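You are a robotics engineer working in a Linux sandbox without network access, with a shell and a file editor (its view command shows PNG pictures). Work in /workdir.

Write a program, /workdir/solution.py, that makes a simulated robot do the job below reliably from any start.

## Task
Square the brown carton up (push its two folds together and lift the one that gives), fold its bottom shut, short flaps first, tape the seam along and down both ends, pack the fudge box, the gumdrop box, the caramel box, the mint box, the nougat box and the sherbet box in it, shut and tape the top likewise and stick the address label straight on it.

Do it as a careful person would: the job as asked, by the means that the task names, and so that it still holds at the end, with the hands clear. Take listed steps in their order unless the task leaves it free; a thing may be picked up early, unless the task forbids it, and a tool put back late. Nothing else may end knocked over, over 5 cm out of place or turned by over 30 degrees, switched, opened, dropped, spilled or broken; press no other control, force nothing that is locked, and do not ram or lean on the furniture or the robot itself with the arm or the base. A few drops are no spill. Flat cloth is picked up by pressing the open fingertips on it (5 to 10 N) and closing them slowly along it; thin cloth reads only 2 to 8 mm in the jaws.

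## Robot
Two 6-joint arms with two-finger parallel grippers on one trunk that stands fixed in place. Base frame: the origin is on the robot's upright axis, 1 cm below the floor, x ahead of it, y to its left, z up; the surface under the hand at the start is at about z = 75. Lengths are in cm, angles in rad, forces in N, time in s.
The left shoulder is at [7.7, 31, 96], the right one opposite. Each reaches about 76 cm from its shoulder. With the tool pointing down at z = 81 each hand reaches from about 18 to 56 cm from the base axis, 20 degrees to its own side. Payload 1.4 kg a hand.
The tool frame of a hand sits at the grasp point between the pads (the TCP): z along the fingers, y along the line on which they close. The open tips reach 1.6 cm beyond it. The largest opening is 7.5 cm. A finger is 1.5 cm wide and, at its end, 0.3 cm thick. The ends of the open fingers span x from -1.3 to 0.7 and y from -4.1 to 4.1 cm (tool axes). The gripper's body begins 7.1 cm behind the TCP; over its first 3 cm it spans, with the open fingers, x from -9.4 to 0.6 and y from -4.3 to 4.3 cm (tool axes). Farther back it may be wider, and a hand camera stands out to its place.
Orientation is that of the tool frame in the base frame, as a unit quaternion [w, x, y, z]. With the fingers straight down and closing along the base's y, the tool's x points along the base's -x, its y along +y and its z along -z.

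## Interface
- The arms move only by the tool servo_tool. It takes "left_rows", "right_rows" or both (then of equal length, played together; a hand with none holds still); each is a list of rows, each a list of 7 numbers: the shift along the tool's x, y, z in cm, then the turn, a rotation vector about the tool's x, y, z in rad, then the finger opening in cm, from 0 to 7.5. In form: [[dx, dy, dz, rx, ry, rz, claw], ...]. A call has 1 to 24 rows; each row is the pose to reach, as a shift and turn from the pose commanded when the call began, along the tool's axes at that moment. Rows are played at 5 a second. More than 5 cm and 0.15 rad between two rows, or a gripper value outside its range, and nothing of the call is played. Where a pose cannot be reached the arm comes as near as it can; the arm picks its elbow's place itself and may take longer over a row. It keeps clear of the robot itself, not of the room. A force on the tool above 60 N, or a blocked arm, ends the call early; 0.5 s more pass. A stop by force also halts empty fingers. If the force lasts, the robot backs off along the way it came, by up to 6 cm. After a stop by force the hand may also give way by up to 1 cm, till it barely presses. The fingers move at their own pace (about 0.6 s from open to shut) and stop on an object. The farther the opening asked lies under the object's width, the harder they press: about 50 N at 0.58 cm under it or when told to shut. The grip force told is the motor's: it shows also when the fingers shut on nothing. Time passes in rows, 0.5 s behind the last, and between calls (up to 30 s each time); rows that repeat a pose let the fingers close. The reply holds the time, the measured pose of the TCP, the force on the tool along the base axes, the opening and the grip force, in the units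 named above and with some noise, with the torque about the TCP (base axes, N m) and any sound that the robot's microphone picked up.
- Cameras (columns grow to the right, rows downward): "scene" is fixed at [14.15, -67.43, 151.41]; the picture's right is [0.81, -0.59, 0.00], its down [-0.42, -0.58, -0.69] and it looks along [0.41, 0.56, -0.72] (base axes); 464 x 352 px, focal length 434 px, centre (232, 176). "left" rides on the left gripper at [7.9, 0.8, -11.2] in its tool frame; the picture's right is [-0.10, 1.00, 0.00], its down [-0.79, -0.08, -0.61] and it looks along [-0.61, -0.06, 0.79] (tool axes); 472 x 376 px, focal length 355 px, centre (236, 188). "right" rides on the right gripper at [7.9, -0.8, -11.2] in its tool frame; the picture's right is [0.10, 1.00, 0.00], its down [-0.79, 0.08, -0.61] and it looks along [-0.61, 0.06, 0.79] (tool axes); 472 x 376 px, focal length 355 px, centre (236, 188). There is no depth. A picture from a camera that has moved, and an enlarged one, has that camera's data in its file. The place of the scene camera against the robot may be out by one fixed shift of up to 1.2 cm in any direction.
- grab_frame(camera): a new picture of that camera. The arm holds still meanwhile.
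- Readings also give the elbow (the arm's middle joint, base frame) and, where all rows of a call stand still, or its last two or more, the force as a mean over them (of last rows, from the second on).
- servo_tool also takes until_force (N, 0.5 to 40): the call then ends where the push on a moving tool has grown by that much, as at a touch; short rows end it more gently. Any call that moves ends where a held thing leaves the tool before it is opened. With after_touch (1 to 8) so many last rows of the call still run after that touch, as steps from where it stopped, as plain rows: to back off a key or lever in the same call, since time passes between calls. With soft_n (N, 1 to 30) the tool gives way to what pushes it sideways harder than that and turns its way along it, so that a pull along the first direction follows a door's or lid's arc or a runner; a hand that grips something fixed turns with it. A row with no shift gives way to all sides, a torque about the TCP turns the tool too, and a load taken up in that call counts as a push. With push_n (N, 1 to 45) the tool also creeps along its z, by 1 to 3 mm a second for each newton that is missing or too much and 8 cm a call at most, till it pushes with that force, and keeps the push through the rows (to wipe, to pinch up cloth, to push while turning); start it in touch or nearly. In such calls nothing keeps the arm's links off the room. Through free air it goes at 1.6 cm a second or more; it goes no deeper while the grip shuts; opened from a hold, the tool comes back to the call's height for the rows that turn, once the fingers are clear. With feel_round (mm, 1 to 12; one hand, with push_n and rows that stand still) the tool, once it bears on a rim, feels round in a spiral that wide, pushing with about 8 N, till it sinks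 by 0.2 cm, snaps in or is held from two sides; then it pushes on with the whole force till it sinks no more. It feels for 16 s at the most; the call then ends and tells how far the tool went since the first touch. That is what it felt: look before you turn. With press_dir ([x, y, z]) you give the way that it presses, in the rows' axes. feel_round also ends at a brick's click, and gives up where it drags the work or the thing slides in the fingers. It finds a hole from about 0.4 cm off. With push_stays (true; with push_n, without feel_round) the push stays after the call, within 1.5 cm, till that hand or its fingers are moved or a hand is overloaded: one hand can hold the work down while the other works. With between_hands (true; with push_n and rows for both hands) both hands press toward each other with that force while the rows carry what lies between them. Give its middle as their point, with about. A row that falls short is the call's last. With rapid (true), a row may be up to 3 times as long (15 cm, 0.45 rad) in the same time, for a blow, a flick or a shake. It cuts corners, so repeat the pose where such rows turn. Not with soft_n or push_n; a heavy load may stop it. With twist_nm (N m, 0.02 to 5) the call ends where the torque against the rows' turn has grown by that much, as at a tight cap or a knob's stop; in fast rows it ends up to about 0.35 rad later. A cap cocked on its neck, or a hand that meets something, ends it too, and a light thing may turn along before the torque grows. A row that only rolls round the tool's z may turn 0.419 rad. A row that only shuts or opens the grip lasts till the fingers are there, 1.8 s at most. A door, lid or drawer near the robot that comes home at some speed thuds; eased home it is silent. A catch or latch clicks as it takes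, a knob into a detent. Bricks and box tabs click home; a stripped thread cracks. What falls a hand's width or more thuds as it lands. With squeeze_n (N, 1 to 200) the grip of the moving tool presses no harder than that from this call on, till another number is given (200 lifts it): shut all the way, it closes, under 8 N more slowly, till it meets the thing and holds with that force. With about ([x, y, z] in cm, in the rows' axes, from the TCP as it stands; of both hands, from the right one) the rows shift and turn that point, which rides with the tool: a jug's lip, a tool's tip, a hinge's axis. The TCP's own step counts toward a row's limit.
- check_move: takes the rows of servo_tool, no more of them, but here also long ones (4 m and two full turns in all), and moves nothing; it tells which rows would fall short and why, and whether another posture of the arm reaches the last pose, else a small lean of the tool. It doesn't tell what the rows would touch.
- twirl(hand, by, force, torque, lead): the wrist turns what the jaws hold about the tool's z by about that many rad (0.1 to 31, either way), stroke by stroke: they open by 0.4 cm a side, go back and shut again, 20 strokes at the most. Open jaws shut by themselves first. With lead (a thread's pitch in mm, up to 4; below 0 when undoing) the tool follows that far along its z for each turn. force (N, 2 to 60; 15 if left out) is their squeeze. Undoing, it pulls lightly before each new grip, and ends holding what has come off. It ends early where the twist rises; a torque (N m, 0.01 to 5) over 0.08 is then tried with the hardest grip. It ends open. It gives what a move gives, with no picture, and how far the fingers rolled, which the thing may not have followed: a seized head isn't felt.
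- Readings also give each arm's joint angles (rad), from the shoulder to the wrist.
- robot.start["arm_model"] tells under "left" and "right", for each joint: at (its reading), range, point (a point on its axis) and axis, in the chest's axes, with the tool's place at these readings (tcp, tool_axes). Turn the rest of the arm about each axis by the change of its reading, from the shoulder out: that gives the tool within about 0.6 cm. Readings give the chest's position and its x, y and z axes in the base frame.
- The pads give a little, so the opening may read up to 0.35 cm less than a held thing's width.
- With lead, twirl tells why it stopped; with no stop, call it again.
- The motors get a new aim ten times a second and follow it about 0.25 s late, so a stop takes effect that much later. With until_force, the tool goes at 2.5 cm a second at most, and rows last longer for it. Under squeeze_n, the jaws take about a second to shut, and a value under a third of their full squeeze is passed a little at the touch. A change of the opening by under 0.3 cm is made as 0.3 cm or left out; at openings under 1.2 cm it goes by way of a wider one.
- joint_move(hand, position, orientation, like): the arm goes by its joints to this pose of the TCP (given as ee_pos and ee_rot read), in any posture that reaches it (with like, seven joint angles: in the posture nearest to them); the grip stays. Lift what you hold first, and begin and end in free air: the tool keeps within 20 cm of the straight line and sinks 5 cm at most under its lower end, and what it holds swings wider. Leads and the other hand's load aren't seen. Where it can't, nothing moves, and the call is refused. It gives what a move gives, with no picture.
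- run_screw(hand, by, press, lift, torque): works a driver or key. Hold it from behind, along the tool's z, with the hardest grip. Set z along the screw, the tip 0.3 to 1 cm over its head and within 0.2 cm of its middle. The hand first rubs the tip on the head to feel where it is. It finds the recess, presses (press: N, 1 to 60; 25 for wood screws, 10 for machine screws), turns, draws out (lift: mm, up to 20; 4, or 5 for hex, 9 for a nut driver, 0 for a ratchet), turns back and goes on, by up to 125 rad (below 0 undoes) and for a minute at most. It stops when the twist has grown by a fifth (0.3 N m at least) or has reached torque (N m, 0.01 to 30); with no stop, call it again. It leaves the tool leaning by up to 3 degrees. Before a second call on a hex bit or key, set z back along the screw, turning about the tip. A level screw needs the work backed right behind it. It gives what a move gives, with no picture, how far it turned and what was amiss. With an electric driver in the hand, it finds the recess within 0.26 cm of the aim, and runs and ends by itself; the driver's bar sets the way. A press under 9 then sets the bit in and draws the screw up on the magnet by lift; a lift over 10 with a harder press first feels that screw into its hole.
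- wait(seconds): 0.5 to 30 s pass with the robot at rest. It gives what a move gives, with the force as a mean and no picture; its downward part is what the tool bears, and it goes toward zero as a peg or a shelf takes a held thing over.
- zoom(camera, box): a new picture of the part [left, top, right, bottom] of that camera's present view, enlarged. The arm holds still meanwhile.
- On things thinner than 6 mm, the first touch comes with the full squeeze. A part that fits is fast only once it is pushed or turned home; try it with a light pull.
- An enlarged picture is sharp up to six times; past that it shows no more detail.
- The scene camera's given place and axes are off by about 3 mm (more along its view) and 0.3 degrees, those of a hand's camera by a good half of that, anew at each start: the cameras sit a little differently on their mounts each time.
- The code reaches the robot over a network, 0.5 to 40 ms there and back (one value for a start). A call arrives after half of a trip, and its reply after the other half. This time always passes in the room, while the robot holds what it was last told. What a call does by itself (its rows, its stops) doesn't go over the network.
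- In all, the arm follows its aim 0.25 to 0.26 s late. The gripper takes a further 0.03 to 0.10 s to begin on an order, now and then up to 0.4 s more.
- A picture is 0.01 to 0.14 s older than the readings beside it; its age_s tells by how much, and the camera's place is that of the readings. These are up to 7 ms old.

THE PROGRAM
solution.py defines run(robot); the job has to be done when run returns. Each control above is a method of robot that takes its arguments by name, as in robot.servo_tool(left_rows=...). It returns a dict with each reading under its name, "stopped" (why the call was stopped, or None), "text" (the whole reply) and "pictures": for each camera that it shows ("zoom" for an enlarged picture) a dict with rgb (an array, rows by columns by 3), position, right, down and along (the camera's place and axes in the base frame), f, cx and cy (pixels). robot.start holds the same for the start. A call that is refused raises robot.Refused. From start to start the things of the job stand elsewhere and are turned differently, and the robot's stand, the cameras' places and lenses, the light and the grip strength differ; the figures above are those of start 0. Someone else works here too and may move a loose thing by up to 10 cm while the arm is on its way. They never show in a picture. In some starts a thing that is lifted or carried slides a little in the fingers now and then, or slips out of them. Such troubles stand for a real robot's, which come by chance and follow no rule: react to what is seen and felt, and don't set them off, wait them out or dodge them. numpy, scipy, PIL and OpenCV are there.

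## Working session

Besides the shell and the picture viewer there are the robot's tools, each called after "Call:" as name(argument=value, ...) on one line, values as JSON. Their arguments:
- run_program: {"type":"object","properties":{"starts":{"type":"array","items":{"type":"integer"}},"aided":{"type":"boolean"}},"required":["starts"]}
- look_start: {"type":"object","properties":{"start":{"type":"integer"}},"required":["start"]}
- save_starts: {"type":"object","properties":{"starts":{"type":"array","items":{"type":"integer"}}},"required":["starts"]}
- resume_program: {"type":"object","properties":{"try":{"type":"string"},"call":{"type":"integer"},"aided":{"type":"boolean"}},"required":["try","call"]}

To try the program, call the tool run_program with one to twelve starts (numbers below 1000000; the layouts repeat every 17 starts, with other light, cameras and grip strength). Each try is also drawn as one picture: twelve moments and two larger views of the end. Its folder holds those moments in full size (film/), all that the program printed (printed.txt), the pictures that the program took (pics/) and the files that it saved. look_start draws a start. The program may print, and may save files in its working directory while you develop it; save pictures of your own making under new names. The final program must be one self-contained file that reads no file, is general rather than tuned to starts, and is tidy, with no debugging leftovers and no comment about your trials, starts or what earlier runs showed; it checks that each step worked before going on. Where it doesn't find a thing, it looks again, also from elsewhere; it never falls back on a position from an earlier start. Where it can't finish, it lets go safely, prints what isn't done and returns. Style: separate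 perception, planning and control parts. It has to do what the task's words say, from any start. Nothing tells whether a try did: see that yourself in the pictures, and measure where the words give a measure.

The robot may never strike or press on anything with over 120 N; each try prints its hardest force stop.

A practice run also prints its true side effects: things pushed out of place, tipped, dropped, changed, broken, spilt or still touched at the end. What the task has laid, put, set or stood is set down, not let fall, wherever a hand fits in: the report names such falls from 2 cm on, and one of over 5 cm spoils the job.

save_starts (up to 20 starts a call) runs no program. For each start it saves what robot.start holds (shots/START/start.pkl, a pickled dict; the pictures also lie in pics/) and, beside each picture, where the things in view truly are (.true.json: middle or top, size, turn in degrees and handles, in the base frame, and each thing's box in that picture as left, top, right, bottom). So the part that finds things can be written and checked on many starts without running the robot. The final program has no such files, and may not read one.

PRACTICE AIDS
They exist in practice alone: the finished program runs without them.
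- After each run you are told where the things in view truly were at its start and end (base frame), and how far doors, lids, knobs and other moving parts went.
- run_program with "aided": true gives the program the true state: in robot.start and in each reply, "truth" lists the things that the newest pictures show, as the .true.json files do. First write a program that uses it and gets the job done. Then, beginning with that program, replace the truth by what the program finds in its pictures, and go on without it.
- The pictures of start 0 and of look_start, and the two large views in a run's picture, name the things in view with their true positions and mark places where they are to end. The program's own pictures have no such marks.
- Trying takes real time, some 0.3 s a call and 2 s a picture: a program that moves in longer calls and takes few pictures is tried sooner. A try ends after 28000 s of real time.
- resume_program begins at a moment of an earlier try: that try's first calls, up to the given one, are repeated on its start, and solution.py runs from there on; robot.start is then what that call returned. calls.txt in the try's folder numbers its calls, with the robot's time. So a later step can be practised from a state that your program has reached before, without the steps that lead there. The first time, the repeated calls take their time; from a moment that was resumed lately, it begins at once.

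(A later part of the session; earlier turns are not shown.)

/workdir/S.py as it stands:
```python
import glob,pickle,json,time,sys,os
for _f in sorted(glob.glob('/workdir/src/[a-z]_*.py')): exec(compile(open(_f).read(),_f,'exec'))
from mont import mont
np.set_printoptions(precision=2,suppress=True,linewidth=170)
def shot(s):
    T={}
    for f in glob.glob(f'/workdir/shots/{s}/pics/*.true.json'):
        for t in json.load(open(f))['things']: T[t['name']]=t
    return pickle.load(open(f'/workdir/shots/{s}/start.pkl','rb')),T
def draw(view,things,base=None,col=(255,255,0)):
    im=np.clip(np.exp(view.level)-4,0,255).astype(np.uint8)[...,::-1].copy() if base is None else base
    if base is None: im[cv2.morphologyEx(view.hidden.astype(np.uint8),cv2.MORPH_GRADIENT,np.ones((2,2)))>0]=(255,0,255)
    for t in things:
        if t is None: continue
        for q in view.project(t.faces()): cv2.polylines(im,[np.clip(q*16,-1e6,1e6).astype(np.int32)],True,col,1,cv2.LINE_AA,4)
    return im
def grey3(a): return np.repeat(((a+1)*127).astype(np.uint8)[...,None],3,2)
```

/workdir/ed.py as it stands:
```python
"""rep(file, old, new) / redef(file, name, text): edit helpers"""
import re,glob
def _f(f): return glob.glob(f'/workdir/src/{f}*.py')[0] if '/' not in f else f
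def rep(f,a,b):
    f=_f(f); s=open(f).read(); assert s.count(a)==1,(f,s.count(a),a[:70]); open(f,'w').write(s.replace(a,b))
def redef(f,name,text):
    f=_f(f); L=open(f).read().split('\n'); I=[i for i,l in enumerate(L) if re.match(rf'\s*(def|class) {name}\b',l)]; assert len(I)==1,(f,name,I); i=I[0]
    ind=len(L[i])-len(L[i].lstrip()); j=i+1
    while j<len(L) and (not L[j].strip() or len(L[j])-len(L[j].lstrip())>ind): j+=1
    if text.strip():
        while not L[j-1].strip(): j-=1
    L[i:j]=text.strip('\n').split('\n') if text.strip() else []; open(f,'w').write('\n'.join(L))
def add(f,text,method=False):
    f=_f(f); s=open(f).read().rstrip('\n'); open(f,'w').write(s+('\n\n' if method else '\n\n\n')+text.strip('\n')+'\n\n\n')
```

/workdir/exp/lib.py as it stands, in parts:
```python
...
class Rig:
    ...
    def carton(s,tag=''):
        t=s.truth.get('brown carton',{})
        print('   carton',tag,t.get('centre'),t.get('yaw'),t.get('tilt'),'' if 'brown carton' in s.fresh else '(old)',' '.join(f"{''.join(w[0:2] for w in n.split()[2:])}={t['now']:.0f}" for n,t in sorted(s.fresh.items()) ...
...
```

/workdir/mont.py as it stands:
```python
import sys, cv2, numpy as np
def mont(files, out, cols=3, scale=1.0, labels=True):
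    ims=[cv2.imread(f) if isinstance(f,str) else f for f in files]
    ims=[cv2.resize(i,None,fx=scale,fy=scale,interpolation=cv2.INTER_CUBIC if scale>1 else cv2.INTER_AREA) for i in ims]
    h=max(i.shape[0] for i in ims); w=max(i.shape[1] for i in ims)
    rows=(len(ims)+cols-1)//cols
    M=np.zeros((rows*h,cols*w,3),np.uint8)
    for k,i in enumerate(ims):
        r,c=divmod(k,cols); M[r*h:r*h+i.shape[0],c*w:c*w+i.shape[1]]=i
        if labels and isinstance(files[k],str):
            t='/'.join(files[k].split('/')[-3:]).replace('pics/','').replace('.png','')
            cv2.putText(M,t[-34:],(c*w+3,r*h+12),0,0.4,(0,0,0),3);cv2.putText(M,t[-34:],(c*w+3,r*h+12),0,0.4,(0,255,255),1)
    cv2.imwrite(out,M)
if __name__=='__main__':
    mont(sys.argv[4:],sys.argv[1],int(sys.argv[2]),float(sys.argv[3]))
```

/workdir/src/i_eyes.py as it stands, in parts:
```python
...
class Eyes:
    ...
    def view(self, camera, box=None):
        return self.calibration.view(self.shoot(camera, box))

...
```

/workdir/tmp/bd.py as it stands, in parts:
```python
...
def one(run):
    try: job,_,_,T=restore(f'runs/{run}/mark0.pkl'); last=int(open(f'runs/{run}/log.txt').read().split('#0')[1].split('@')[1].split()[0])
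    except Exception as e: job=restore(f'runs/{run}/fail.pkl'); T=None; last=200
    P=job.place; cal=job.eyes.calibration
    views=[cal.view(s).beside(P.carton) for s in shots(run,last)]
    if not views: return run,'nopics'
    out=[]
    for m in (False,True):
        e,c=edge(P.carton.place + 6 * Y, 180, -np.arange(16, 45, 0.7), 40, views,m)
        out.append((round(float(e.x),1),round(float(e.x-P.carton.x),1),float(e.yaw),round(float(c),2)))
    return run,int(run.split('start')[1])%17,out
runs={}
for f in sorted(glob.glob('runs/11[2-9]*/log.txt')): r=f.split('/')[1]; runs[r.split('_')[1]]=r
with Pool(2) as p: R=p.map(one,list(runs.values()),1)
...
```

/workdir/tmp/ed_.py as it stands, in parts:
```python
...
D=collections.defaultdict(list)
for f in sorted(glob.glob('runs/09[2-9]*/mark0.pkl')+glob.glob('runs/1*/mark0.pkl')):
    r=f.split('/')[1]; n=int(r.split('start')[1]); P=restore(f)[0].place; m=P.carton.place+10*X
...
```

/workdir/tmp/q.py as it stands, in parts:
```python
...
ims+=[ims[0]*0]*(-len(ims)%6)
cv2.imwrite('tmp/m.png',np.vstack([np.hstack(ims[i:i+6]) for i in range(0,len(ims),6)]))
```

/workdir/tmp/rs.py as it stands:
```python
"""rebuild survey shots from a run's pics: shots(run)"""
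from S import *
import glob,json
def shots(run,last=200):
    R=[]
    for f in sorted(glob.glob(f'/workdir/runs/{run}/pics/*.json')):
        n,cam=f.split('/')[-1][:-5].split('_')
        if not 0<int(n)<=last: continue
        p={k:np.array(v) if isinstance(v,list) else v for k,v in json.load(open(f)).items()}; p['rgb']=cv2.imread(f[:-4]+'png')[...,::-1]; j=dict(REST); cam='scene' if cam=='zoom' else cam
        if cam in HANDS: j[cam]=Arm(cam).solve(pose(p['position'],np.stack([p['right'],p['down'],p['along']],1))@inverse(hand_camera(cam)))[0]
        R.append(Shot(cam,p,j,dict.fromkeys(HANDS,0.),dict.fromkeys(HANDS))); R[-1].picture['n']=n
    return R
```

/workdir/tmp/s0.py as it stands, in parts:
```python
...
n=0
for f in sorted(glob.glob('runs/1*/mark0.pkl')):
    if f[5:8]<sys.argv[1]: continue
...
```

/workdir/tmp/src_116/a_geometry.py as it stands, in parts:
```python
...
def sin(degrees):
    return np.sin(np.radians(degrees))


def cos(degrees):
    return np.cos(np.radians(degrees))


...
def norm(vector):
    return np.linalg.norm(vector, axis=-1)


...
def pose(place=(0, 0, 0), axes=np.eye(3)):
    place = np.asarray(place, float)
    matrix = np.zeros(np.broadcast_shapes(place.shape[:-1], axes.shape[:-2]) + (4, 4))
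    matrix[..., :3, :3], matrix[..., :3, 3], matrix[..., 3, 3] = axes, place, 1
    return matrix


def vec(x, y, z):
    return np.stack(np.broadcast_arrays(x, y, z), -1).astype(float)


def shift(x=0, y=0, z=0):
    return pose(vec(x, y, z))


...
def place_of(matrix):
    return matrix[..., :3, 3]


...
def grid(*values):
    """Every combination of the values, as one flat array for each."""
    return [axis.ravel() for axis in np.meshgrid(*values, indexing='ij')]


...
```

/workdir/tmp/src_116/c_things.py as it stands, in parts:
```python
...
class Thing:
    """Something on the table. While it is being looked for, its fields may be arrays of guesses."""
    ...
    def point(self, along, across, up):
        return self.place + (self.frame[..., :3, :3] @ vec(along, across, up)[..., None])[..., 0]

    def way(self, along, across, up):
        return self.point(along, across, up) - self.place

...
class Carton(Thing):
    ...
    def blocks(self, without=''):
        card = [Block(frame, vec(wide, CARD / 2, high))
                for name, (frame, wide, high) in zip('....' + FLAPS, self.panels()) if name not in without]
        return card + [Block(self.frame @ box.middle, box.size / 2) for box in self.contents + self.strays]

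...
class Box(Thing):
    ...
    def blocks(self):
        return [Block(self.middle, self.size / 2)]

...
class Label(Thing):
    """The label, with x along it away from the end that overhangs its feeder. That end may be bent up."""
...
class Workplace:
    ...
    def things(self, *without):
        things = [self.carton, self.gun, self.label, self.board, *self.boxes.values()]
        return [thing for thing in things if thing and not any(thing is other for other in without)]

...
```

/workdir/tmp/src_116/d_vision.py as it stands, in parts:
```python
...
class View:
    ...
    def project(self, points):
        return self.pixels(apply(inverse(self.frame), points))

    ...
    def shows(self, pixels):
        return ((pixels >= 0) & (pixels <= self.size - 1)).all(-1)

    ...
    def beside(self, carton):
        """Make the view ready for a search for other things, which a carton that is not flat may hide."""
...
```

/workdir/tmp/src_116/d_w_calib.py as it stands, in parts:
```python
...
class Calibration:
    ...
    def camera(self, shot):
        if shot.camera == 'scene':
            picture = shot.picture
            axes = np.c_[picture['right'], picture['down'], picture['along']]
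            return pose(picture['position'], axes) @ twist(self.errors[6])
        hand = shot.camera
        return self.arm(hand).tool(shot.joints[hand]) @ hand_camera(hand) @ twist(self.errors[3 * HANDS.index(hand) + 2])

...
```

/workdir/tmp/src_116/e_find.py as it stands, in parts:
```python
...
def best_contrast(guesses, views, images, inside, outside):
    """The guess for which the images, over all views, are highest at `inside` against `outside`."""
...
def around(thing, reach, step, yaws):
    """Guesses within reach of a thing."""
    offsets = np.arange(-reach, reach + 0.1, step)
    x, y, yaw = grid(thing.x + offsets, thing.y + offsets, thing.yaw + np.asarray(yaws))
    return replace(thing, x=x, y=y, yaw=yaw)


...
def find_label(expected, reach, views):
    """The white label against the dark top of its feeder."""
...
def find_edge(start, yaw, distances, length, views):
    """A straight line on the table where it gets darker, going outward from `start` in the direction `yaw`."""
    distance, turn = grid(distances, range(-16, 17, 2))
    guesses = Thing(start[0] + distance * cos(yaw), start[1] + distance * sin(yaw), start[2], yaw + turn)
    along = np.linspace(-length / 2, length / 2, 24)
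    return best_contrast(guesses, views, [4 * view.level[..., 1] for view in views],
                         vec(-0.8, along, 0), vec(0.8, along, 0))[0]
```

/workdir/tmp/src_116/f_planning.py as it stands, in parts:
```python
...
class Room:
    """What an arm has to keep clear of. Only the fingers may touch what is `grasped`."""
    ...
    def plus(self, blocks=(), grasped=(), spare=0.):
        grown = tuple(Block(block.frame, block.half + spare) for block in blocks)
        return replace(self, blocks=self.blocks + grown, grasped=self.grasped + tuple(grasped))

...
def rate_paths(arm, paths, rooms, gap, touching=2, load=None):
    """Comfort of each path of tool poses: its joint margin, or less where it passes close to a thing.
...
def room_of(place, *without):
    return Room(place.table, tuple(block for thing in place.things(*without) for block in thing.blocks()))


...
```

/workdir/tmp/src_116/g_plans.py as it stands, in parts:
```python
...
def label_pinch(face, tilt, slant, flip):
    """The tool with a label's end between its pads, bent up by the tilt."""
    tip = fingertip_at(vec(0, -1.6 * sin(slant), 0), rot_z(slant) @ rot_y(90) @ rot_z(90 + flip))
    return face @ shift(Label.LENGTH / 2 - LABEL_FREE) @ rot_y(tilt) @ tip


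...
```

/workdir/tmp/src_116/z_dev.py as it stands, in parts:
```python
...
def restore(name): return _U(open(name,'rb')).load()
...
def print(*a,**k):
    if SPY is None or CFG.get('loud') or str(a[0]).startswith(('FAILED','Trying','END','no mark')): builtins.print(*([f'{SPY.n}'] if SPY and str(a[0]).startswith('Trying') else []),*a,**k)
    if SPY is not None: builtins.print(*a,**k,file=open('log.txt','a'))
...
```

```bash
cd /workdir && export PYTHONPATH=$PYTHONPATH:.:tmp OMP_NUM_THREADS=1 OPENBLAS_NUM_THREADS=1 && sed -i "s#runs/11\[2-9\]#runs/11[2356]#" tmp/bd.py && time python tmp/bd.py 2>&1 | tail -60
```

```text
('112_start136', 0, [(80.6, 34.2, 174.0, 0.48), (80.6, 34.2, 174.0, 0.48)])
('115_start153', 0, [(80.3, 34.2, 174.0, 0.43), (80.3, 34.2, 174.0, 0.43)])
('113_start120', 1, [(80.8, 34.2, 174.0, 0.59), (80.8, 34.2, 174.0, 0.59)])
('115_start154', 1, [(80.5, 34.2, 174.0, 0.73), (80.5, 34.2, 174.0, 0.73)])
('113_start146', 10, [(78.6, 32.8, 174.0, 0.68), (78.6, 32.8, 174.0, 0.68)])
('116_start163', 10, [(78.6, 32.8, 174.0, 0.68), (78.6, 32.8, 174.0, 0.68)])
('113_start130', 11, [(63.4, 34.2, 176.0, 0.55), (63.4, 34.2, 176.0, 0.55)])
('116_start164', 11, [(63.6, 34.2, 176.0, 0.54), (63.6, 34.2, 176.0, 0.54)])
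('113_start148', 12, [(68.3, 34.2, 172.0, 0.71), (68.3, 34.2, 172.0, 0.71)])
('116_start165', 12, [(68.0, 34.2, 174.0, 0.7), (68.0, 34.2, 174.0, 0.7)])
('113_start149', 13, [(73.7, 33.5, 174.0, 0.81), (73.7, 33.5, 174.0, 0.81)])
('116_start166', 13, [(74.1, 34.2, 174.0, 0.65), (74.1, 34.2, 174.0, 0.65)])
('115_start133', 14, [(82.6, 32.8, -178.00000000000003, 0.64), (82.6, 32.8, -178.00000000000003, 0.64)])
('115_start150', 14, [(83.0, 33.5, -178.00000000000003, 0.75), (83.0, 33.5, -178.00000000000003, 0.75)])
('116_start167', 14, [(83.3, 33.5, -178.00000000000003, 0.67), (83.3, 33.5, -178.00000000000003, 0.67)])
('115_start151', 15, [(72.5, 38.4, 178.0, 0.79), (72.5, 38.4, 178.0, 0.79)])
('116_start168', 15, [(72.5, 38.4, 178.0, 0.76), (72.5, 38.4, 178.0, 0.76)])
('115_start152', 16, [(74.2, 32.1, 166.0, 0.6), (74.2, 32.1, 166.0, 0.6)])
('116_start169', 16, [(74.3, 32.1, 166.0, 0.56), (74.3, 32.1, 166.0, 0.56)])
('112_start138', 2, [(66.8, 33.5, -176.00000000000003, 0.5), (66.8, 33.5, -176.00000000000003, 0.5)])
('115_start155', 2, [(66.8, 33.5, -176.00000000000003, 0.55), (66.8, 33.5, -176.00000000000003, 0.55)])
('112_start139', 3, [(70.1, 19.5, -176.00000000000003, 0.77), (70.1, 19.5, -176.00000000000003, 0.77)])
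('115_start156', 3, [(70.1, 19.5, -176.00000000000003, 0.75), (70.1, 19.5, -176.00000000000003, 0.76)])
('115_start140', 4, [(73.2, 33.5, 178.0, 0.78), (73.2, 33.5, 178.0, 0.78)])
('115_start157', 4, [(73.4, 33.5, 178.0, 0.79), (73.4, 33.5, 178.0, 0.79)])
('113_start124', 5, [(72.3, 32.8, 178.0, 0.68), (72.3, 32.8, 178.0, 0.68)])
('116_start158', 5, [(72.2, 32.8, 178.0, 0.69), (72.2, 32.8, 178.0, 0.69)])
('115_start142', 6, [(72.5, 30.0, 180.0, 0.66), (72.5, 30.0, 180.0, 0.66)])
('116_start159', 6, [(71.7, 29.3, 178.0, 0.72), (71.7, 29.3, 178.0, 0.72)])
('112_start126', 7, [(65.5, 36.3, 180.0, 0.73), (65.5, 36.3, 180.0, 0.73)])
('113_start143', 7, [(65.6, 36.3, 180.0, 0.73), (65.6, 36.3, 180.0, 0.73)])
('116_start160', 7, [(65.2, 36.3, 180.0, 0.36), (65.2, 36.3, 180.0, 0.36)])
('113_start144', 8, [(66.2, 30.7, 174.0, 0.72), (66.2, 30.7, 174.0, 0.72)])
('116_start161', 8, [(66.3, 30.7, 174.0, 0.72), (66.3, 30.7, 174.0, 0.72)])
('112_start128', 9, [(81.0, 34.2, -176.00000000000003, 0.67), (81.0, 34.2, -176.00000000000003, 0.67)])
('115_start145', 9, [(80.9, 34.2, -176.00000000000003, 0.68), (80.9, 34.2, -176.00000000000003, 0.68)])
('116_start162', 9, [(80.9, 34.2, -176.00000000000003, 0.76), (80.9, 34.2, -176.00000000000003, 0.76)])
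real	0m18.060s
user	0m33.637s
sys	0m1.461s
```

```bash
cd /workdir && export PYTHONPATH=$PYTHONPATH:.:tmp OMP_NUM_THREADS=1 OPENBLAS_NUM_THREADS=1 && cat > tmp/bd2.py <<'EOF'
from S import *
from rs import shots
def edge(start,yaw,distances,length,views,mask):
    distance, turn = grid(distances, range(-16, 17, 2))
    guesses = Thing(start[0] + distance * cos(yaw), start[1] + distance * sin(yaw), start[2], yaw + turn)
    along = np.linspace(-length / 2, length / 2, 24)
    return best_contrast(guesses, views, [np.where(view.may_be_carton & mask, np.nan, 4 * view.level[..., 1]) for view in views], vec(-0.8, along, 0), vec(0.8, along, 0))
run='116_start160'
job=restore(f'runs/{run}/fail.pkl'); P=job.place; cal=job.eyes.calibration
print(P.board,P.carton.x)
sh=shots(run,200); print([(s.picture['n'],s.camera[0]) for s in sh])
views=[cal.view(s).beside(P.carton) for s in sh]
for n in (28,30,32,34,40):
  for m in (False,True):
    for D in (np.arange(16,45,.7),np.arange(16,20,.7),np.arange(20,45,.7)):
        e,c=edge(P.carton.place + 6 * Y, 180, -D, 40, views[:n],m); print(n,m,round(float(e.x),1),e.yaw,round(float(c),2),end=' | ')
    print()
ims=[]
for v in views[:32]:
    im=np.clip(np.exp(v.level)-4,0,255).astype(np.uint8)[...,::-1].copy()
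    q=v.project(vec(65.2,np.linspace(-20,20,9)+P.carton.y+6,P.table))
    for p in q: cv2.circle(im,tuple(np.clip(p,-1e4,1e4).astype(int)),3,(0,0,255),-1)
    ims.append(cv2.resize(im,(200,160)))
cv2.imwrite('tmp/m.png',np.vstack([np.hstack(ims[i:i+8]) for i in range(0,32,8)]))
EOF
python tmp/bd2.py
```

```text
Board(x=np.float64(44.855475839653124), y=np.float64(-17.456607054184275), table=np.float64(75.0624384909238), yaw=np.float64(356.0), scale=1.0) 28.85547583965312
[('005', 's'), ('006', 's'), ('007', 's'), ('008', 's'), ('009', 's'), ('013', 'l'), ('015', 'l'), ('017', 'l'), ('020', 'l'), ('022', 'l'), ('024', 'l'), ('027', 'l'), ('031', 'l'), ('033', 'l'), ('037', 'l'), ('039', 'l'), ('043', 'l'), ('046', 'l'), ('048', 'l'), ('052', 'r'), ('055', 'r'), ('057', 'r'), ('060', 'r'), ('062', 'r'), ('065', 'r'), ('067', 'r'), ('069', 'r'), ('072', 'r'), ('075', 'r'), ('078', 'r'), ('082', 'r'), ('084', 'r'), ('087', 'r'), ('091', 'l'), ('095', 'l'), ('099', 'l'), ('101', 'l'), ('105', 'l'), ('108', 'l'), ('111', 'l')]
28 False 64.5 180.0 0.39 | 28 False 44.9 176.0 0.21 | 28 False 64.3 180.0 0.39 | 
28 True 64.5 180.0 0.39 | 28 True 44.9 -178.00000000000003 0.06 | 28 True 64.3 180.0 0.39 | 
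30 False 64.5 180.0 0.39 | 30 False 44.9 176.0 0.21 | 30 False 64.3 180.0 0.39 | 
30 True 64.5 180.0 0.39 | 30 True 44.9 -178.00000000000003 0.05 | 30 True 64.3 180.0 0.39 | 
32 False 64.5 180.0 0.39 | 32 False 44.9 176.0 0.21 | 32 False 64.3 180.0 0.39 | 
32 True 64.5 180.0 0.39 | 32 True 44.9 -178.00000000000003 0.05 | 32 True 64.3 180.0 0.39 | 
34 False 65.2 180.0 0.37 | 34 False 44.9 176.0 0.22 | 34 False 64.3 180.0 0.33 | 
34 True 65.2 180.0 0.37 | 34 True 48.4 164.0 0.06 | 34 True 64.3 180.0 0.33 | 
40 False 65.2 180.0 0.36 | 40 False 44.9 176.0 0.2 | 40 False 64.3 180.0 0.34 | 
40 True 65.2 180.0 0.36 | 40 True 48.4 164.0 0.06 | 40 True 64.3 180.0 0.34 | 
```

View /workdir/tmp/m.png

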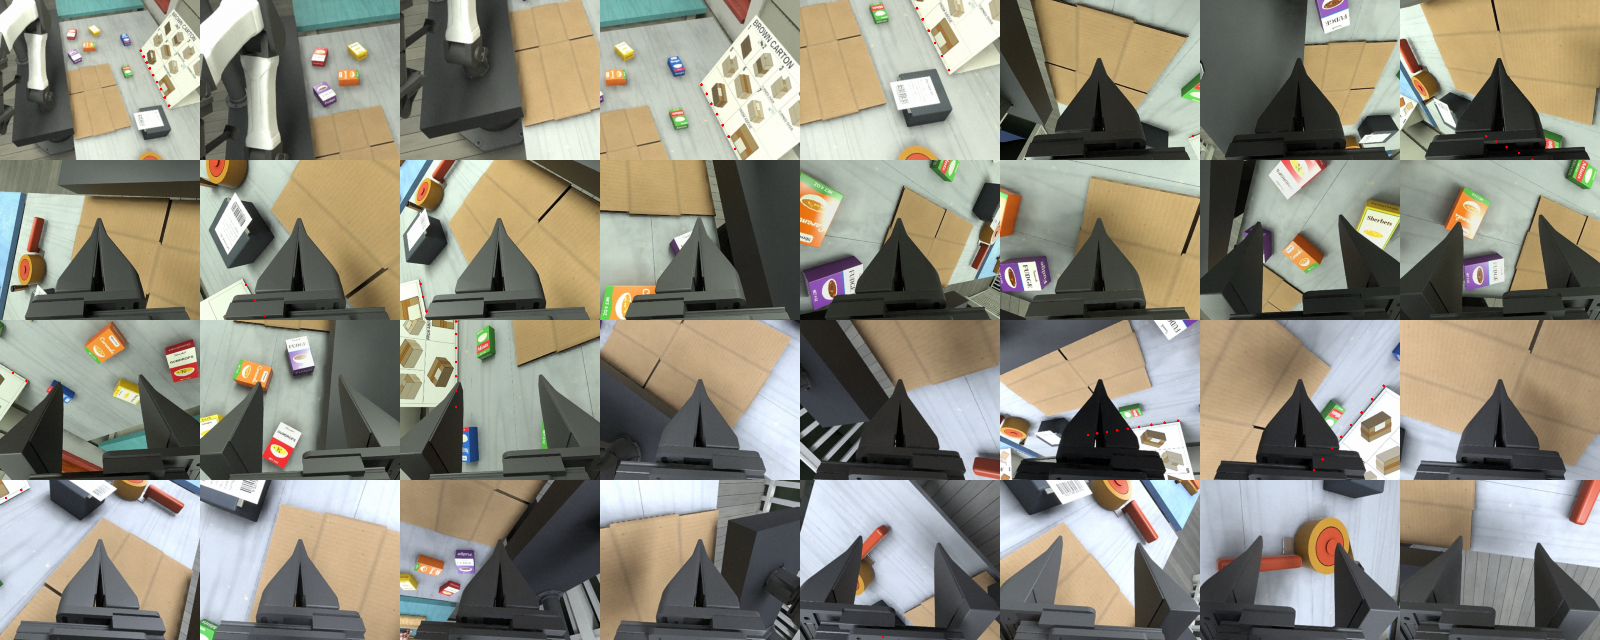

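```bash
cd /workdir && export PYTHONPATH=$PYTHONPATH:.:tmp OMP_NUM_THREADS=1 OPENBLAS_NUM_THREADS=1 && python - <<'EOF'
from ed import *
rep('e_','''    return best_contrast(guesses, views, [4 * view.level[..., 1] for view in views],
                         vec(-0.8, along, 0), vec(0.8, along, 0))[0]''','''    images = [np.where(view.may_be_carton, np.nan, 4 * view.level[..., 1]) for view in views]
    return best_contrast(guesses, views, images, vec(-0.8, along, 0), vec(0.8, along, 0))[0]''')
EOF
cat > tmp/lb4.py <<'EOF'
from S import *
job=restore('runs/116_start161/fail.pkl'); place=job.place; arms=job.hands.arm
label, carton = place.label, place.carton
print(label); print(carton.x,carton.y,carton.yaw,carton.top, place.gun, place.board)
tilt, slant, flip, turn, half = grid([20, 25, 30, 35], np.arange(-60, 61, 7.5), [0, 180], [0, 180], [-1, 1])
x, y, _ = carton.point(0, half * 0.24 * carton.width, 0).T
goals = Label(x, y, place.table, carton.yaw + turn, height=carton.top)
picks, puts = label_pinch(label.face, tilt, slant, flip), label_pinch(goals.face, tilt, slant, flip)
paths = [np.stack([pose(lying.way(along, 0, up)) @ pinch for along, up in ((-4.5, 0), (0, 0), (2, 8), (-4, 5))], 1)
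         for lying, pinch in ((label, picks), (goals, shift(z=0.8) @ puts))]
rooms = room_of(place, label).plus(label.blocks()[:1]), room_of(place)
for nm,rr in (('room',rooms),('free',(Room(place.table),)*2)):
  c=[rate_paths(arms['right'], path, room, 0) for path, room in zip(paths, rr)]
  print(nm,[np.isfinite(k).sum() for k in c], np.isfinite(np.minimum(*c)).sum())
  for k in c: print(sorted({(int(a),float(b),int(f)) for a,b,f in zip(tilt[k>0],slant[k>0],flip[k>0])}))
print([type(t).__name__ for t in place.things()])
EOF
python tmp/lb4.py; grep -n "^#19" -A40 runs/116_start161/log.txt | cut -c1-200 | head -50
```

```text
Label(x=np.float64(58.584306339051125), y=np.float64(-50.67038559489912), table=np.float64(75.37447088424668), yaw=np.float64(137.5994243640869), scale=1.0, height=np.float64(7.671585050002262), bent=0.0)
43.69416892591919 -6.979313704175985 -38.37481291640625 10.432216732438546 Gun(x=np.float64(16.0), y=np.float64(-68.0), table=np.float64(75.37447088424668), yaw=np.float64(12.0), scale=1.0) Board(x=np.float64(66.28993123431215), y=np.float64(-20.96550003026295), table=np.float64(75.37447088424668), yaw=np.float64(354.0), scale=1.0)
room [np.int64(0), np.int64(62)] 0
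[]
[(20, -60.0, 0), (20, -52.5, 0), (20, 7.5, 180), (20, 15.0, 180), (20, 22.5, 180), (20, 30.0, 180), (25, -60.0, 0), (25, -52.5, 0), (25, -45.0, 0), (25, 0.0, 180), (25, 7.5, 180), (25, 15.0, 180), (25, 22.5, 180), (25, 30.0, 180), (25, 37.5, 180), (25, 45.0, 180), (30, -60.0, 0), (30, -52.5, 0), (30, -45.0, 0), (30, 0.0, 180), (30, 7.5, 180), (30, 15.0, 180), (30, 22.5, 180), (30, 30.0, 180), (30, 37.5, 180), (30, 45.0, 180), (30, 52.5, 180), (35, -60.0, 0), (35, -52.5, 0), (35, -45.0, 0), (35, -37.5, 0), (35, 0.0, 180), (35, 7.5, 180), (35, 15.0, 180), (35, 22.5, 180), (35, 30.0, 180), (35, 37.5, 180), (35, 45.0, 180), (35, 52.5, 180), (35, 60.0, 180)]
free [np.int64(0), np.int64(73)] 0
[]
[(20, -60.0, 0), (20, -52.5, 0), (20, -45.0, 0), (20, 7.5, 180), (20, 15.0, 180), (20, 22.5, 180), (20, 30.0, 180), (20, 37.5, 180), (20, 45.0, 180), (25, -60.0, 0), (25, -52.5, 0), (25, -45.0, 0), (25, 0.0, 180), (25, 7.5, 180), (25, 15.0, 180), (25, 22.5, 180), (25, 30.0, 180), (25, 37.5, 180), (25, 45.0, 180), (25, 52.5, 180), (25, 60.0, 180), (30, -60.0, 0), (30, -52.5, 0), (30, -45.0, 0), (30, 0.0, 180), (30, 7.5, 180), (30, 15.0, 180), (30, 22.5, 180), (30, 30.0, 180), (30, 37.5, 180), (30, 45.0, 180), (30, 52.5, 180), (30, 60.0, 180), (35, -60.0, 0), (35, -52.5, 0), (35, -45.0, 0), (35, -37.5, 0), (35, 0.0, 180), (35, 7.5, 180), (35, 15.0, 180), (35, 22.5, 180), (35, 30.0, 180), (35, 37.5, 180), (35, 45.0, 180), (35, 52.5, 180), (35, 60.0, 180)]
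['Carton', 'Gun', 'Label', 'Board']
444:#19 tape the top @1300 5s
445-  1305 see(43.7,-7.0,-39) c90 N90 R99 F90 L82 | T(43.7,-7.1,-40) t0 c88 bt90 ft90 lt91 rt90
446-   1310 label (58.4,-50.8,137.2) b0 (array([ 58.4, -50.9,  83. ]), -42.0, [82.3, 82.4])
447-Trying again: there is no way to bring the label onto the carton
448-   1311 . let_go:6 | l tip -18.3 -0.9 25.4 lag -0.0 -0.1 0.1 F -1 -1 -2 g7.5/0
449-   1312 . draw_back:4 | l tip -20.7 0.6 30.6 lag 0.1 -0.0 0.1 F -0 -2 -2 g7.5/0
450-   1313 . let_go:6 | r tip 22.9 -22.5 17.6 lag 0.1 -0.1 0.0 F 1 1 0 g7.5/0
451-   1314 . draw_back:4 | r tip 20.0 -20.5 22.3 lag 0.0 -0.1 0.2 F 0 -1 -1 g7.5/0
452-  1319 see(43.7,-7.0,-39) c90 N90 R99 F90 L82 | T(43.7,-7.1,-40) t0 c88 bt90 ft90 lt91 rt90
453-   1324 label (58.6,-50.6,137.8) b0 (array([ 58.4, -50.9,  83. ]), -42.0, [82.3, 82.4])
454-Trying again: there is no way to bring the label onto the carton
455-   1325 . let_go:6 | l tip -18.1 -0.9 25.4 lag -0.0 0.0 0.2 F -1 -0 -1 g7.5/0
456-   1326 . draw_back:4 | l tip -20.5 0.6 30.6 lag -0.0 -0.0 0.1 F 1 1 -2 g7.5/0
457-   1327 . let_go:6 | r tip 28.2 -14.5 19.4 lag -0.0 -0.1 0.0 F -1 -4 0 g7.5/0
458-   1328 . draw_back:4 | r tip 26.0 -12.5 21.8 lag -0.0 -0.1 -0.0 F -2 -5 -0 g7.5/0
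459-  1333 see(43.7,-7.0,-38) c90 N90 R99 F90 L82 | T(43.7,-7.1,-40) t0 c88 bt90 ft90 lt91 rt90
460-   1338 label (58.6,-50.7,137.6) b0 (array([ 58.4, -50.9,  83. ]), -42.0, [82.3, 82.4])
461-Trying again: there is no way to bring the label onto the carton
462-   1339 . let_go:6 | l tip -18.3 -0.5 25.3 lag -0.1 -0.2 0.2 F 0 -1 1 g7.5/0
463-   1340 . draw_back:4 | l tip -20.7 0.9 30.3 lag 0.1 0.0 0.3 F 0 -1 -1 g7.5/0
464-   1341 . let_go:6 | r tip 23.8 -21.3 16.5 lag 0.1 0.1 -0.1 F 1 1 -0 g7.5/0
465-   1342 . draw_back:4 | r tip 19.9 -18.6 20.7 lag 0.0 -0.2 -0.3 F -1 -5 0 g7.5/0
466-FAILED stick the label on 1342 NoWay('there is no way to bring the label onto the carton') plan_labelling:1886 < stick_label:3324 < <lambda>:2423 < until:2411 < until:2418
467-   1343 end T(43.7,-7.1,-40) t0 c88 bt90 lt91
```

```bash
cd /workdir && grep -H " label (" runs/*/log.txt | awk -F'[_/]' '{print}' | python3 -c "
import sys,re
D={}
for l in sys.stdin:
    m=re.match(r'runs/(\d+)_start(\d+)/log.txt:\s*\d+ label \(([^)]*)\) b\S+ (.*)',l)
    if m and (m[1],m[2]) not in D: D[m[1],m[2]]=(int(m[2])%17,m[1],m[2],m[3],m[4][:60])
for v in sorted(D.values()):
    if int(v[1])>=100: print(*v)
"; python3 mont.py tmp/m.png 2 1.5 runs/116_start161/pics/000_scene.png runs/113_start144/pics/000_scene.png
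```

```text
0 108 119 63.6,-40.3,-3.7 (array([ 63.5, -40.2,  82.7]), -4.0, [82.4, 82.5])
0 112 136 63.4,-40.9,-4.6 (array([ 63.5, -40.8,  82.6]), -4.0, [82.4, 82.5])
0 115 153 63.1,-40.2,-4.3 (array([ 63.2, -40.1,  82.8]), -4.0, [82.4, 82.5])
1 108 120 62.3,-41.0,-4.5 (array([ 62.2, -41. ,  82.1]), -5.0, [81.6, 81.7])
1 113 120 62.2,-41.1,-5.3 (array([ 62.1, -41.1,  82.1]), -5.0, [81.6, 81.7])
1 115 154 62.0,-41.2,-5.1 (array([ 61.9, -41. ,  81.8]), -5.0, [81.6, 81.7])
2 100 104 54.6,-29.9,-4.2 (array([ 54.6, -29.8,  82.6]), -4.0, [82.1, 82.2])
2 112 138 55.0,-30.3,-4.0 (array([ 54.8, -29.9,  82.1]), -4.0, [82.1, 82.2])
2 115 155 54.7,-29.8,-4.8 (array([ 54.8, -29.5,  82.3]), -4.0, [82.1, 82.2])
3 100 105 70.0,-21.8,-14.6 (array([ 70.1, -21.6,  82.7]), -14.0, [82.3, 82.4])
3 112 139 69.8,-21.7,-14.8 (array([ 70. , -21.5,  82.6]), -14.0, [82.3, 82.4])
3 115 156 70.2,-22.5,-14.3 (array([ 70.3, -22. ,  82.3]), -14.0, [82.3, 82.4])
4 112 140 57.2,-45.8,-2.4 (array([ 56.9, -45.6,  82.6]), -2.0, [82.1, 82.3])
4 115 140 56.9,-45.9,-2.4 (array([ 56.6, -45.7,  82.6]), -2.0, [82.1, 82.3])
4 115 157 57.1,-45.8,-2.3 (array([ 56.8, -45.6,  82.7]), -2.0, [82.1, 82.3])
5 100 107 59.2,-38.1,5.7 (array([ 58.9, -38.1,  81. ]), 6.0, [80.5, 80.6])
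5 112 124 59.5,-37.9,5.7 (array([ 59.2, -37.9,  81. ]), 6.0, [80.5, 80.6])
5 113 124 59.5,-37.9,5.5 (array([ 59.1, -37.9,  81. ]), 6.0, [80.5, 80.6])
5 116 158 59.3,-38.2,5.7 (array([ 59.1, -38.3,  81.1]), 6.0, [80.5, 80.6])
6 113 142 64.5,-35.9,-22.8 (array([ 64.7, -35.5,  81.7]), -23.0, [81.4, 81.6])
6 115 142 64.4,-36.0,-22.7 (array([ 64.7, -35.5,  81.7]), -23.0, [81.4, 81.6])
6 116 159 64.3,-35.8,-23.2 (array([ 64.4, -35.6,  81.9]), -23.0, [81.4, 81.6])
7 112 126 49.0,-45.5,-4.7 (array([ 49.5, -45.4,  82.9]), -4.0, [82.1, 82.2])
8 108 127 58.8,-50.5,-42.2 (array([ 58.5, -50.4,  83. ]), -42.0, [82.3, 82.4])
8 113 144 58.3,-51.1,-43.2 (array([ 58.2, -51. ,  82.7]), -42.0, [82.3, 82.4])
8 116 161 58.4,-50.8,137.2 (array([ 58.4, -50.9,  83. ]), -42.0, [82.3, 82.4])
9 100 111 70.2,-36.6,-1.2 (array([ 70. , -36.3,  81.4]), -1.0, [80.9, 81.0])
9 112 128 70.3,-35.4,-0.7 (array([ 70.3, -35.4,  81.4]), -1.0, [80.9, 81.0])
9 116 162 70.0,-35.9,-1.2 (array([ 70.2, -35.7,  81.3]), -1.0, [80.9, 81.0])
10 100 112 69.6,-50.3,21.1 (array([ 69.3, -50.7,  83. ]), 21.0, [82.4, 82.5])
10 113 146 69.8,-50.5,20.0 (array([ 69.7, -50.7,  83.2]), 21.0, [82.4, 82.5])
10 116 163 70.3,-51.5,20.3 (array([ 69.7, -51.2,  83.2]), 21.0, [82.4, 82.5])
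11 116 164 45.6,-48.6,-4.0 (array([ 45.6, -48.4,  82. ]), -4.0, [81.7, 81.8])
12 108 131 49.0,-52.5,-6.8 (array([ 48.4, -52.1,  81.9]), -6.0, [81.7, 81.8])
12 113 148 49.0,-52.1,-7.7 (array([ 48.7, -52. ,  82. ]), -6.0, [81.7, 81.8])
12 116 165 48.8,-51.5,-6.1 (array([ 48.5, -51.2,  82.2]), -6.0, [81.7, 81.8])
13 108 132 56.0,-41.3,-5.4 (array([ 56.1, -41.1,  80.9]), -5.0, [80.5, 80.7])
13 113 149 55.5,-41.1,-5.4 (array([ 55.8, -41.1,  81.2]), -5.0, [80.5, 80.7])
13 116 166 55.3,-41.1,-5.3 (array([ 55.5, -41. ,  80.9]), -5.0, [80.5, 80.7])
14 116 167 69.0,-37.7,2.2 (array([ 68.7, -37.6,  82. ]), 3.0, [81.9, 82.0])
15 115 151 59.9,-27.1,14.5 (array([ 59.7, -26.8,  82.9]), 15.0, [82.0, 82.2])
16 100 118 65.5,-45.5,24.1 (array([ 65.3, -45.2,  81.9]), 24.0, [81.2, 81.3])
16 115 152 65.8,-46.0,24.2 (array([ 65.5, -45.7,  81.8]), 24.0, [81.2, 81.3])
16 116 169 65.9,-45.9,24.3 (array([ 65.6, -45.7,  81.7]), 24.0, [81.2, 81.3])
```

View /workdir/tmp/m.png

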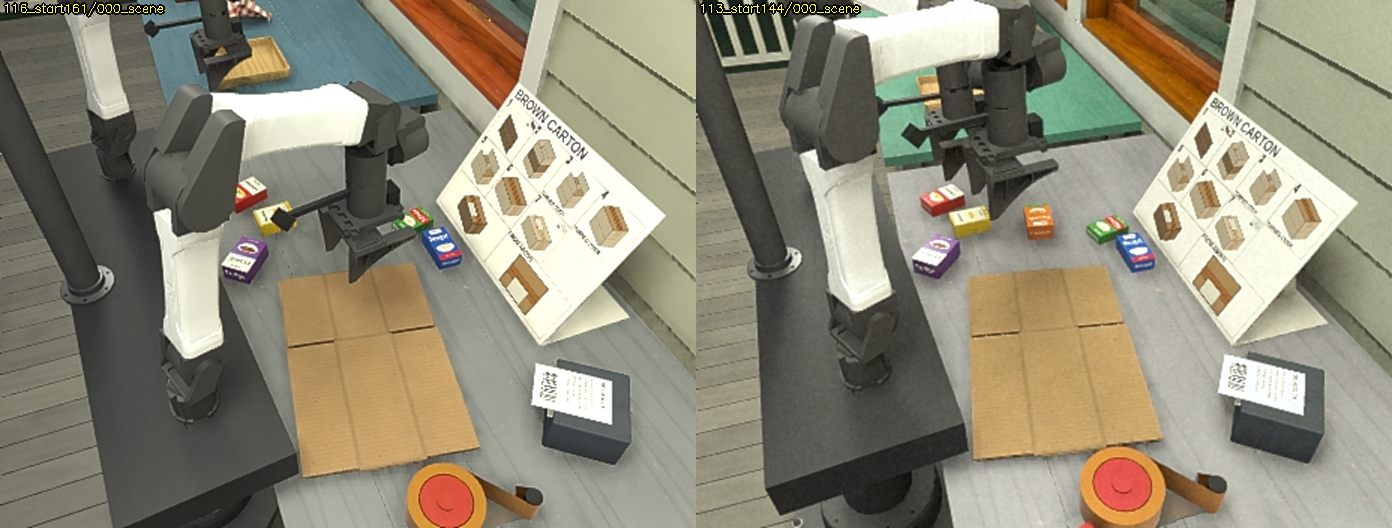

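```bash
cd /workdir && ./show find_label look_at_label look_for like_paper
```

```text
# e_find.py
def find_label(expected, reach, views):
    """The white label against the dark top of its feeder."""
    along, across = grid([-2, 0.3, 2.6, 4.8], [-1, 1])
    inside = np.vstack([vec(along, 3 * across, expected.height), vec(4.8, [-2.5, 0, 2.5], expected.height),
                        vec(-4.8, [-3, 3], expected.height)])
    outside = np.vstack([vec(along, 4.8 * across, expected.height), vec(7, [-2.5, 0, 2.5, -4.8, 4.8], expected.height)])
    seed, contrast = best_contrast(around(expected, reach, 1.2, range(-60, 61, 10)), views,
                                   [view.light for view in views], inside, outside)
    if contrast < 0.4:
        return None
    return fit_seed(seed, dict(x=1, y=1, yaw=6, height=0.2), views, lambda view: like_paper(view, seed))[0]
# i_eyes.py
    def look_at_label(self):
        label = self.place.label
        self.place.label = self.look_for(label, lambda reach, views: find_label(label, reach, views), ('right', 'right'), 5)
        return self.place.label
# i_eyes.py
    def look_for(self, thing, find, hands, height):
        """Find a thing again from two sides. If it is not where it was, search farther afield, with idle arms out of the way."""
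        middle, views = thing.faces().reshape(-1, 3).mean(0), []
        for reach, distances in ((4, (18, 30)), (13, (28, 45)), (26, (38, 58)))[thing in self.fallen:]:
            for hand in HANDS:
                if reach > 10 and hand not in hands and not self.hands.busy(hand):
                    self.hands.travel(hand, REST[hand], room_of(self.place))
            for hand in hands:
                views += self.glance(hand, middle, np.add(distances, height), views, steepness=30)
            found = find(reach, [view.beside(self.place.carton) for view in views + [self.close_up(middle, 20 + height + 2 * reach)]])
            if found:
                return found
        raise Trouble(f'the {type(thing).__name__.lower()} is not to be seen')
# e_find.py
def like_paper(view, label):
    light = cv2.morphologyEx(view.level.min(-1), cv2.MORPH_CLOSE, np.ones((5, 5)))
    spots = view.project(label.point(*grid(np.arange(-5, 6), np.arange(-3, 4), label.height)))
    white = np.percentile(view.sample(light, spots), 85)
    return 2 * ramp(light, white - 0.3, white - 0.05) * ramp(norm(view.tint), 0.35, 0.2) - 1
```

```bash
cd /workdir && export PYTHONPATH=$PYTHONPATH:.:tmp OMP_NUM_THREADS=1 OPENBLAS_NUM_THREADS=1 && cat > tmp/lb5.py <<'EOF'
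from S import *
runs={}
for f in sorted(glob.glob('runs/09[2-9]*/mark0.pkl')+glob.glob('runs/1*/mark0.pkl')):
    r=f.split('/')[1]
    try: job,_,_,T=restore(f)
    except Exception as e: continue
    L=job.place.label; 
    t=[t for t in (T.values() if isinstance(T,dict) else T) if 'label' in t['name']]
    runs[int(r.split('start')[1])%17,r]=(round(float(L.x),1),round(float(L.y),1),round(float(L.yaw)),round(float(L.height),1))
import collections
by=collections.defaultdict(list)
for (l,r),v in sorted(runs.items()): by[l].append((r,v))
for l,vs in by.items():
    m=np.median([v for _,v in vs],0); print(l,len(vs),m,[(r,v) for r,v in vs if norm(np.subtract(v,m)[:2])>1.5 or abs(v[2]-m[2])>4])
EOF
python tmp/lb5.py
```

```text
0 6 [ 63.2 -40.3  -4.    7.4] []
1 7 [ 61.8 -40.9  -5.    7.5] []
2 5 [ 54.6 -29.9  -4.    7.6] []
3 5 [ 69.8 -22.3 -14.    7.4] []
4 6 [ 56.85 -45.8   -2.     7.55] []
5 5 [ 59.4 -38.    6.    7.3] []
6 8 [ 64.3 -36.  -23.    7.5] []
7 5 [ 49.2 -45.4  -4.    7.5] []
8 4 [ 58.2  -50.55 -42.5    7.65] [('116_start161', (58.2, -51.1, 72, 7.7))]
9 7 [ 70.1 -35.8   0.    7.6] []
10 4 [ 70.05 -51.    20.     7.45] []
11 5 [ 45.6 -48.4  -4.    7.6] []
12 7 [ 48.6 -52.   -7.    7.6] []
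13 4 [ 55.75 -41.25  -5.     7.45] []
14 8 [ 69.   -37.     2.5    7.55] []
15 4 [ 59.7  -27.05  15.     7.45] []
16 6 [ 65.65 -45.4   24.     7.6 ] []
```

```bash
cd /workdir && export PYTHONPATH=$PYTHONPATH:.:tmp OMP_NUM_THREADS=1 OPENBLAS_NUM_THREADS=1 && ./show fit_seed around fit_outline View | head -150; cat > tmp/lb6.py <<'EOF'
from S import *
from rs import shots
run='116_start161'
job=restore(f'runs/{run}/mark0.pkl')[0]; P=job.place; cal=job.eyes.calibration
last=int(open(f'runs/{run}/log.txt').read().split('#0')[1].split('@')[1].split()[0])
views=[cal.view(s).beside(P.carton) for s in shots(run,last)]; print(len(views))
x,y,t=P.carton.place; expected=Label(x+20,y-28,t,0); print(expected)
along, across = grid([-2, 0.3, 2.6, 4.8], [-1, 1])
inside = np.vstack([vec(along, 3 * across, expected.height), vec(4.8, [-2.5, 0, 2.5], expected.height), vec(-4.8, [-3, 3], expected.height)])
outside = np.vstack([vec(along, 4.8 * across, expected.height), vec(7, [-2.5, 0, 2.5, -4.8, 4.8], expected.height)])
for yaw in range(-90,91,10):
    s,c=best_contrast(around(expected, 18, 1.2, [yaw]), views,[view.light for view in views], inside, outside); print(yaw,round(float(s.x),1),round(float(s.y),1),round(float(c),2),end=' | ')
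print(find_label(expected,18,views))
EOF
python tmp/lb6.py
```

```text
# e_find.py
def fit_seed(seed, spread, views, likeness):
    """Fit a roughly found thing; gives it and its score, or None if the pictures do not bear it out."""
    sightings = [Sighting(view, likeness(view)) for view in best_views(seed, views)]
    if not sightings:
        return None, 0
    thing, score = search(seed, spread, sightings)
    thing = refine(thing, {name: 3 if name == 'yaw' else sigma / 3 for name, sigma in spread.items()}, sightings)
    if np.median([agreement(thing, sighting)[0] for sighting in sightings]) < 0.7:
        return None, 0
    return thing, score
# e_find.py
def around(thing, reach, step, yaws):
    """Guesses within reach of a thing."""
    offsets = np.arange(-reach, reach + 0.1, step)
    x, y, yaw = grid(thing.x + offsets, thing.y + offsets, thing.yaw + np.asarray(yaws))
    return replace(thing, x=x, y=y, yaw=yaw)
# d_vision.py
class View:
    """A picture, its camera's pose, and where the robot may be in the way.

    A tint is (log red/green, log blue/green): shading hardly changes it.
    """

    def __init__(self, picture, frame):
        self.frame, self.focal = frame, picture['f']
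        self.centre = np.array([picture['cx'], picture['cy']]) - 0.5
        self.level = np.log(cv2.GaussianBlur(picture['rgb'].astype(np.float32), (0, 0), 0.8) + 4)
        self.light = self.level.max(-1)
        self.tint = self.level[..., ::2] - self.level[..., 1:2]
        self.size = np.array(self.light.shape[::-1])
        self.hidden = np.zeros(self.light.shape, bool)
        self.may_be_carton = ~self.hidden
        self.grey, self.brown, self.table_light = np.zeros(2), CARTON_TINT, np.median(self.light)

    def rays(self, pixels):
        """Unit directions in the camera's frame."""
        slope = (pixels - self.centre) / self.focal
        return unit(vec(slope[..., 0], slope[..., 1], 1))

    def pixels(self, seen):
        """Pixels of points given in the camera's frame."""
        return seen[..., :2] / np.maximum(seen[..., 2:], 0.1) * self.focal + self.centre

    def project(self, points):
        return self.pixels(apply(inverse(self.frame), points))

    def on_level(self, pixels, height):
        rays = self.rays(pixels) @ self.frame[:3, :3].T
        return place_of(self.frame) + rays * (height - self.frame[2, 3]) / np.minimum(rays[..., 2:], -1e-3)

    def shows(self, pixels):
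        return ((pixels >= 0) & (pixels <= self.size - 1)).all(-1)

    def sample(self, image, pixels):
        index = np.clip(np.rint(pixels), 0, self.size - 1).astype(int)
        return image[index[..., 1], index[..., 0]]

    def lattice(self, step=1):
        return np.dstack(np.meshgrid(np.arange(0, self.size[0], step), np.arange(0, self.size[1], step)))

    def hide(self, middles, radii):
        mask = self.hidden.astype(np.uint8)
        for seen, radius in zip(apply(inverse(self.frame), middles), radii):
            if seen[2] > 2 * radius:
                size = self.focal * radius * norm(seen) / seen[2] ** 2
                cv2.circle(mask, np.rint(self.pixels(seen)).astype(int).tolist(), int(size), 1, -1)
        self.hidden = mask > 0

    def beside(self, carton):
        """Make the view ready for a search for other things, which a carton that is not flat may hide."""
        seen = apply(inverse(self.frame), carton.faces())
        mask = beyond_outline(seen, self.rays(self.lattice()).reshape(-1, 3)) < 1 / norm(seen).mean()
        self.may_be_carton = mask.reshape(self.hidden.shape)
        if carton.corner > 8:
            ground = apply(inverse(self.frame), self.on_level(self.lattice().reshape(-1, 2), carton.table + 1))
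            self.hidden = self.hidden | (cv2.dilate(covered(seen, ground).reshape(self.hidden.shape).astype(np.uint8), np.ones((9, 9))) > 0)
        return self
27
Label(x=np.float64(55.58993123431217), y=np.float64(-54.965500030262945), table=np.float64(75.37447088424668), yaw=0, scale=1.0, height=7.5, bent=0.0)
-90 60.4 -50.2 0.24 | -80 60.4 -49.0 0.23 | -70 58.0 -51.4 0.28 | -60 59.2 -50.2 0.36 | -50 58.0 -50.2 0.47 | -40 58.0 -50.2 0.53 | -30 59.2 -51.4 0.42 | -20 58.0 -51.4 0.32 | -10 58.0 -51.4 0.25 | 0 58.0 -51.4 0.21 | 10 58.0 -52.6 0.23 | 20 54.4 -50.2 0.21 | 30 55.6 -50.2 0.23 | 40 55.6 -50.2 0.36 | 50 55.6 -50.2 0.41 | 60 55.6 -50.2 0.29 | 70 56.8 -50.2 0.27 | 80 56.8 -50.2 0.28 | 90 56.8 -51.4 0.27 | Label(x=np.float64(58.69214021757677), y=np.float64(-50.561021386512095), table=np.float64(75.37447088424668), yaw=np.float64(-41.859996773109934), scale=1.0, height=np.float64(7.351925019116574), bent=0.0)
```

```bash
cd /workdir && export PYTHONPATH=$PYTHONPATH:.:tmp OMP_NUM_THREADS=1 OPENBLAS_NUM_THREADS=1 && grep -n "may_be_carton, np.nan" src/e_find.py; cat >> tmp/lb6.py <<'EOF'
L=find_label(expected,18,views); ims=[]
for v in views:
    q=v.project(place_of(L.face))
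    if v.shows(q): ims.append(cv2.resize(draw(v,[P.label],draw(v,[L]),(0,0,255)),(400,320)))
ims+=[ims[0]*0]*(-len(ims)%4)
cv2.imwrite('tmp/m.png',np.vstack([np.hstack(ims[i:i+4]) for i in range(0,len(ims),4)]))
EOF
python tmp/lb6.py >/dev/null; head -8 runs/116_start161/log.txt | cut -c1-250; ls runs/116_start161/pics | head -70 | grep png | tr '\n' ' '
```

```text
245:    images = [np.where(view.may_be_carton, np.nan, 4 * view.level[..., 1]) for view in views]
#0 look over the  @68 24s
   80 . take_gun:14 | r tip 34.7 -1.7 5.5 lag 0.0 0.3 0.0 F 1 0 1 g7.5/0
   82 . take_gun:17 | r tip 34.8 -1.4 0.5 lag -0.0 0.3 0.1 F -1 -1 2 g7.5/0
   84 . take_gun:21 | r tip 34.7 -1.4 10.3 lag 0.2 0.9 1.2 F -1 0 -5 g2.2/50
   86 . lay_gun:3 | r tip 40.0 0.7 0.7 lag -0.0 0.3 -0.2 F -1 -1 1 g2.2/50
   88 . lay_gun:6 | r tip 40.0 0.8 9.4 lag 0.0 0.3 0.1 F -1 1 -1 g6.0/0
#1 lay the tape g @88 2s
   93 gumdrop (29.4,22.3,16) [8.5 5.5 3.1] (array([-0.6, -0.4, -0.1]), 0, [5.4, 8.4, 3.0])
000_left.png 000_right.png 000_scene.png 005_scene.png 006_zoom.png 007_zoom.png 008_zoom.png 009_zoom.png 012_left.png 014_left.png 017_left.png 019_left.png 021_left.png 025_left.png 028_left.png 030_left.png 034_left.png 036_left.png 039_left.png 041_left.png 043_left.png 048_right.png 050_right.png 053_right.png 055_right.png 058_right.png 060_right.png 063_right.png 065_right.png 068_right.png 071_right.png 074_right.png 077_right.png 079_right.png 081_right.png 
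```

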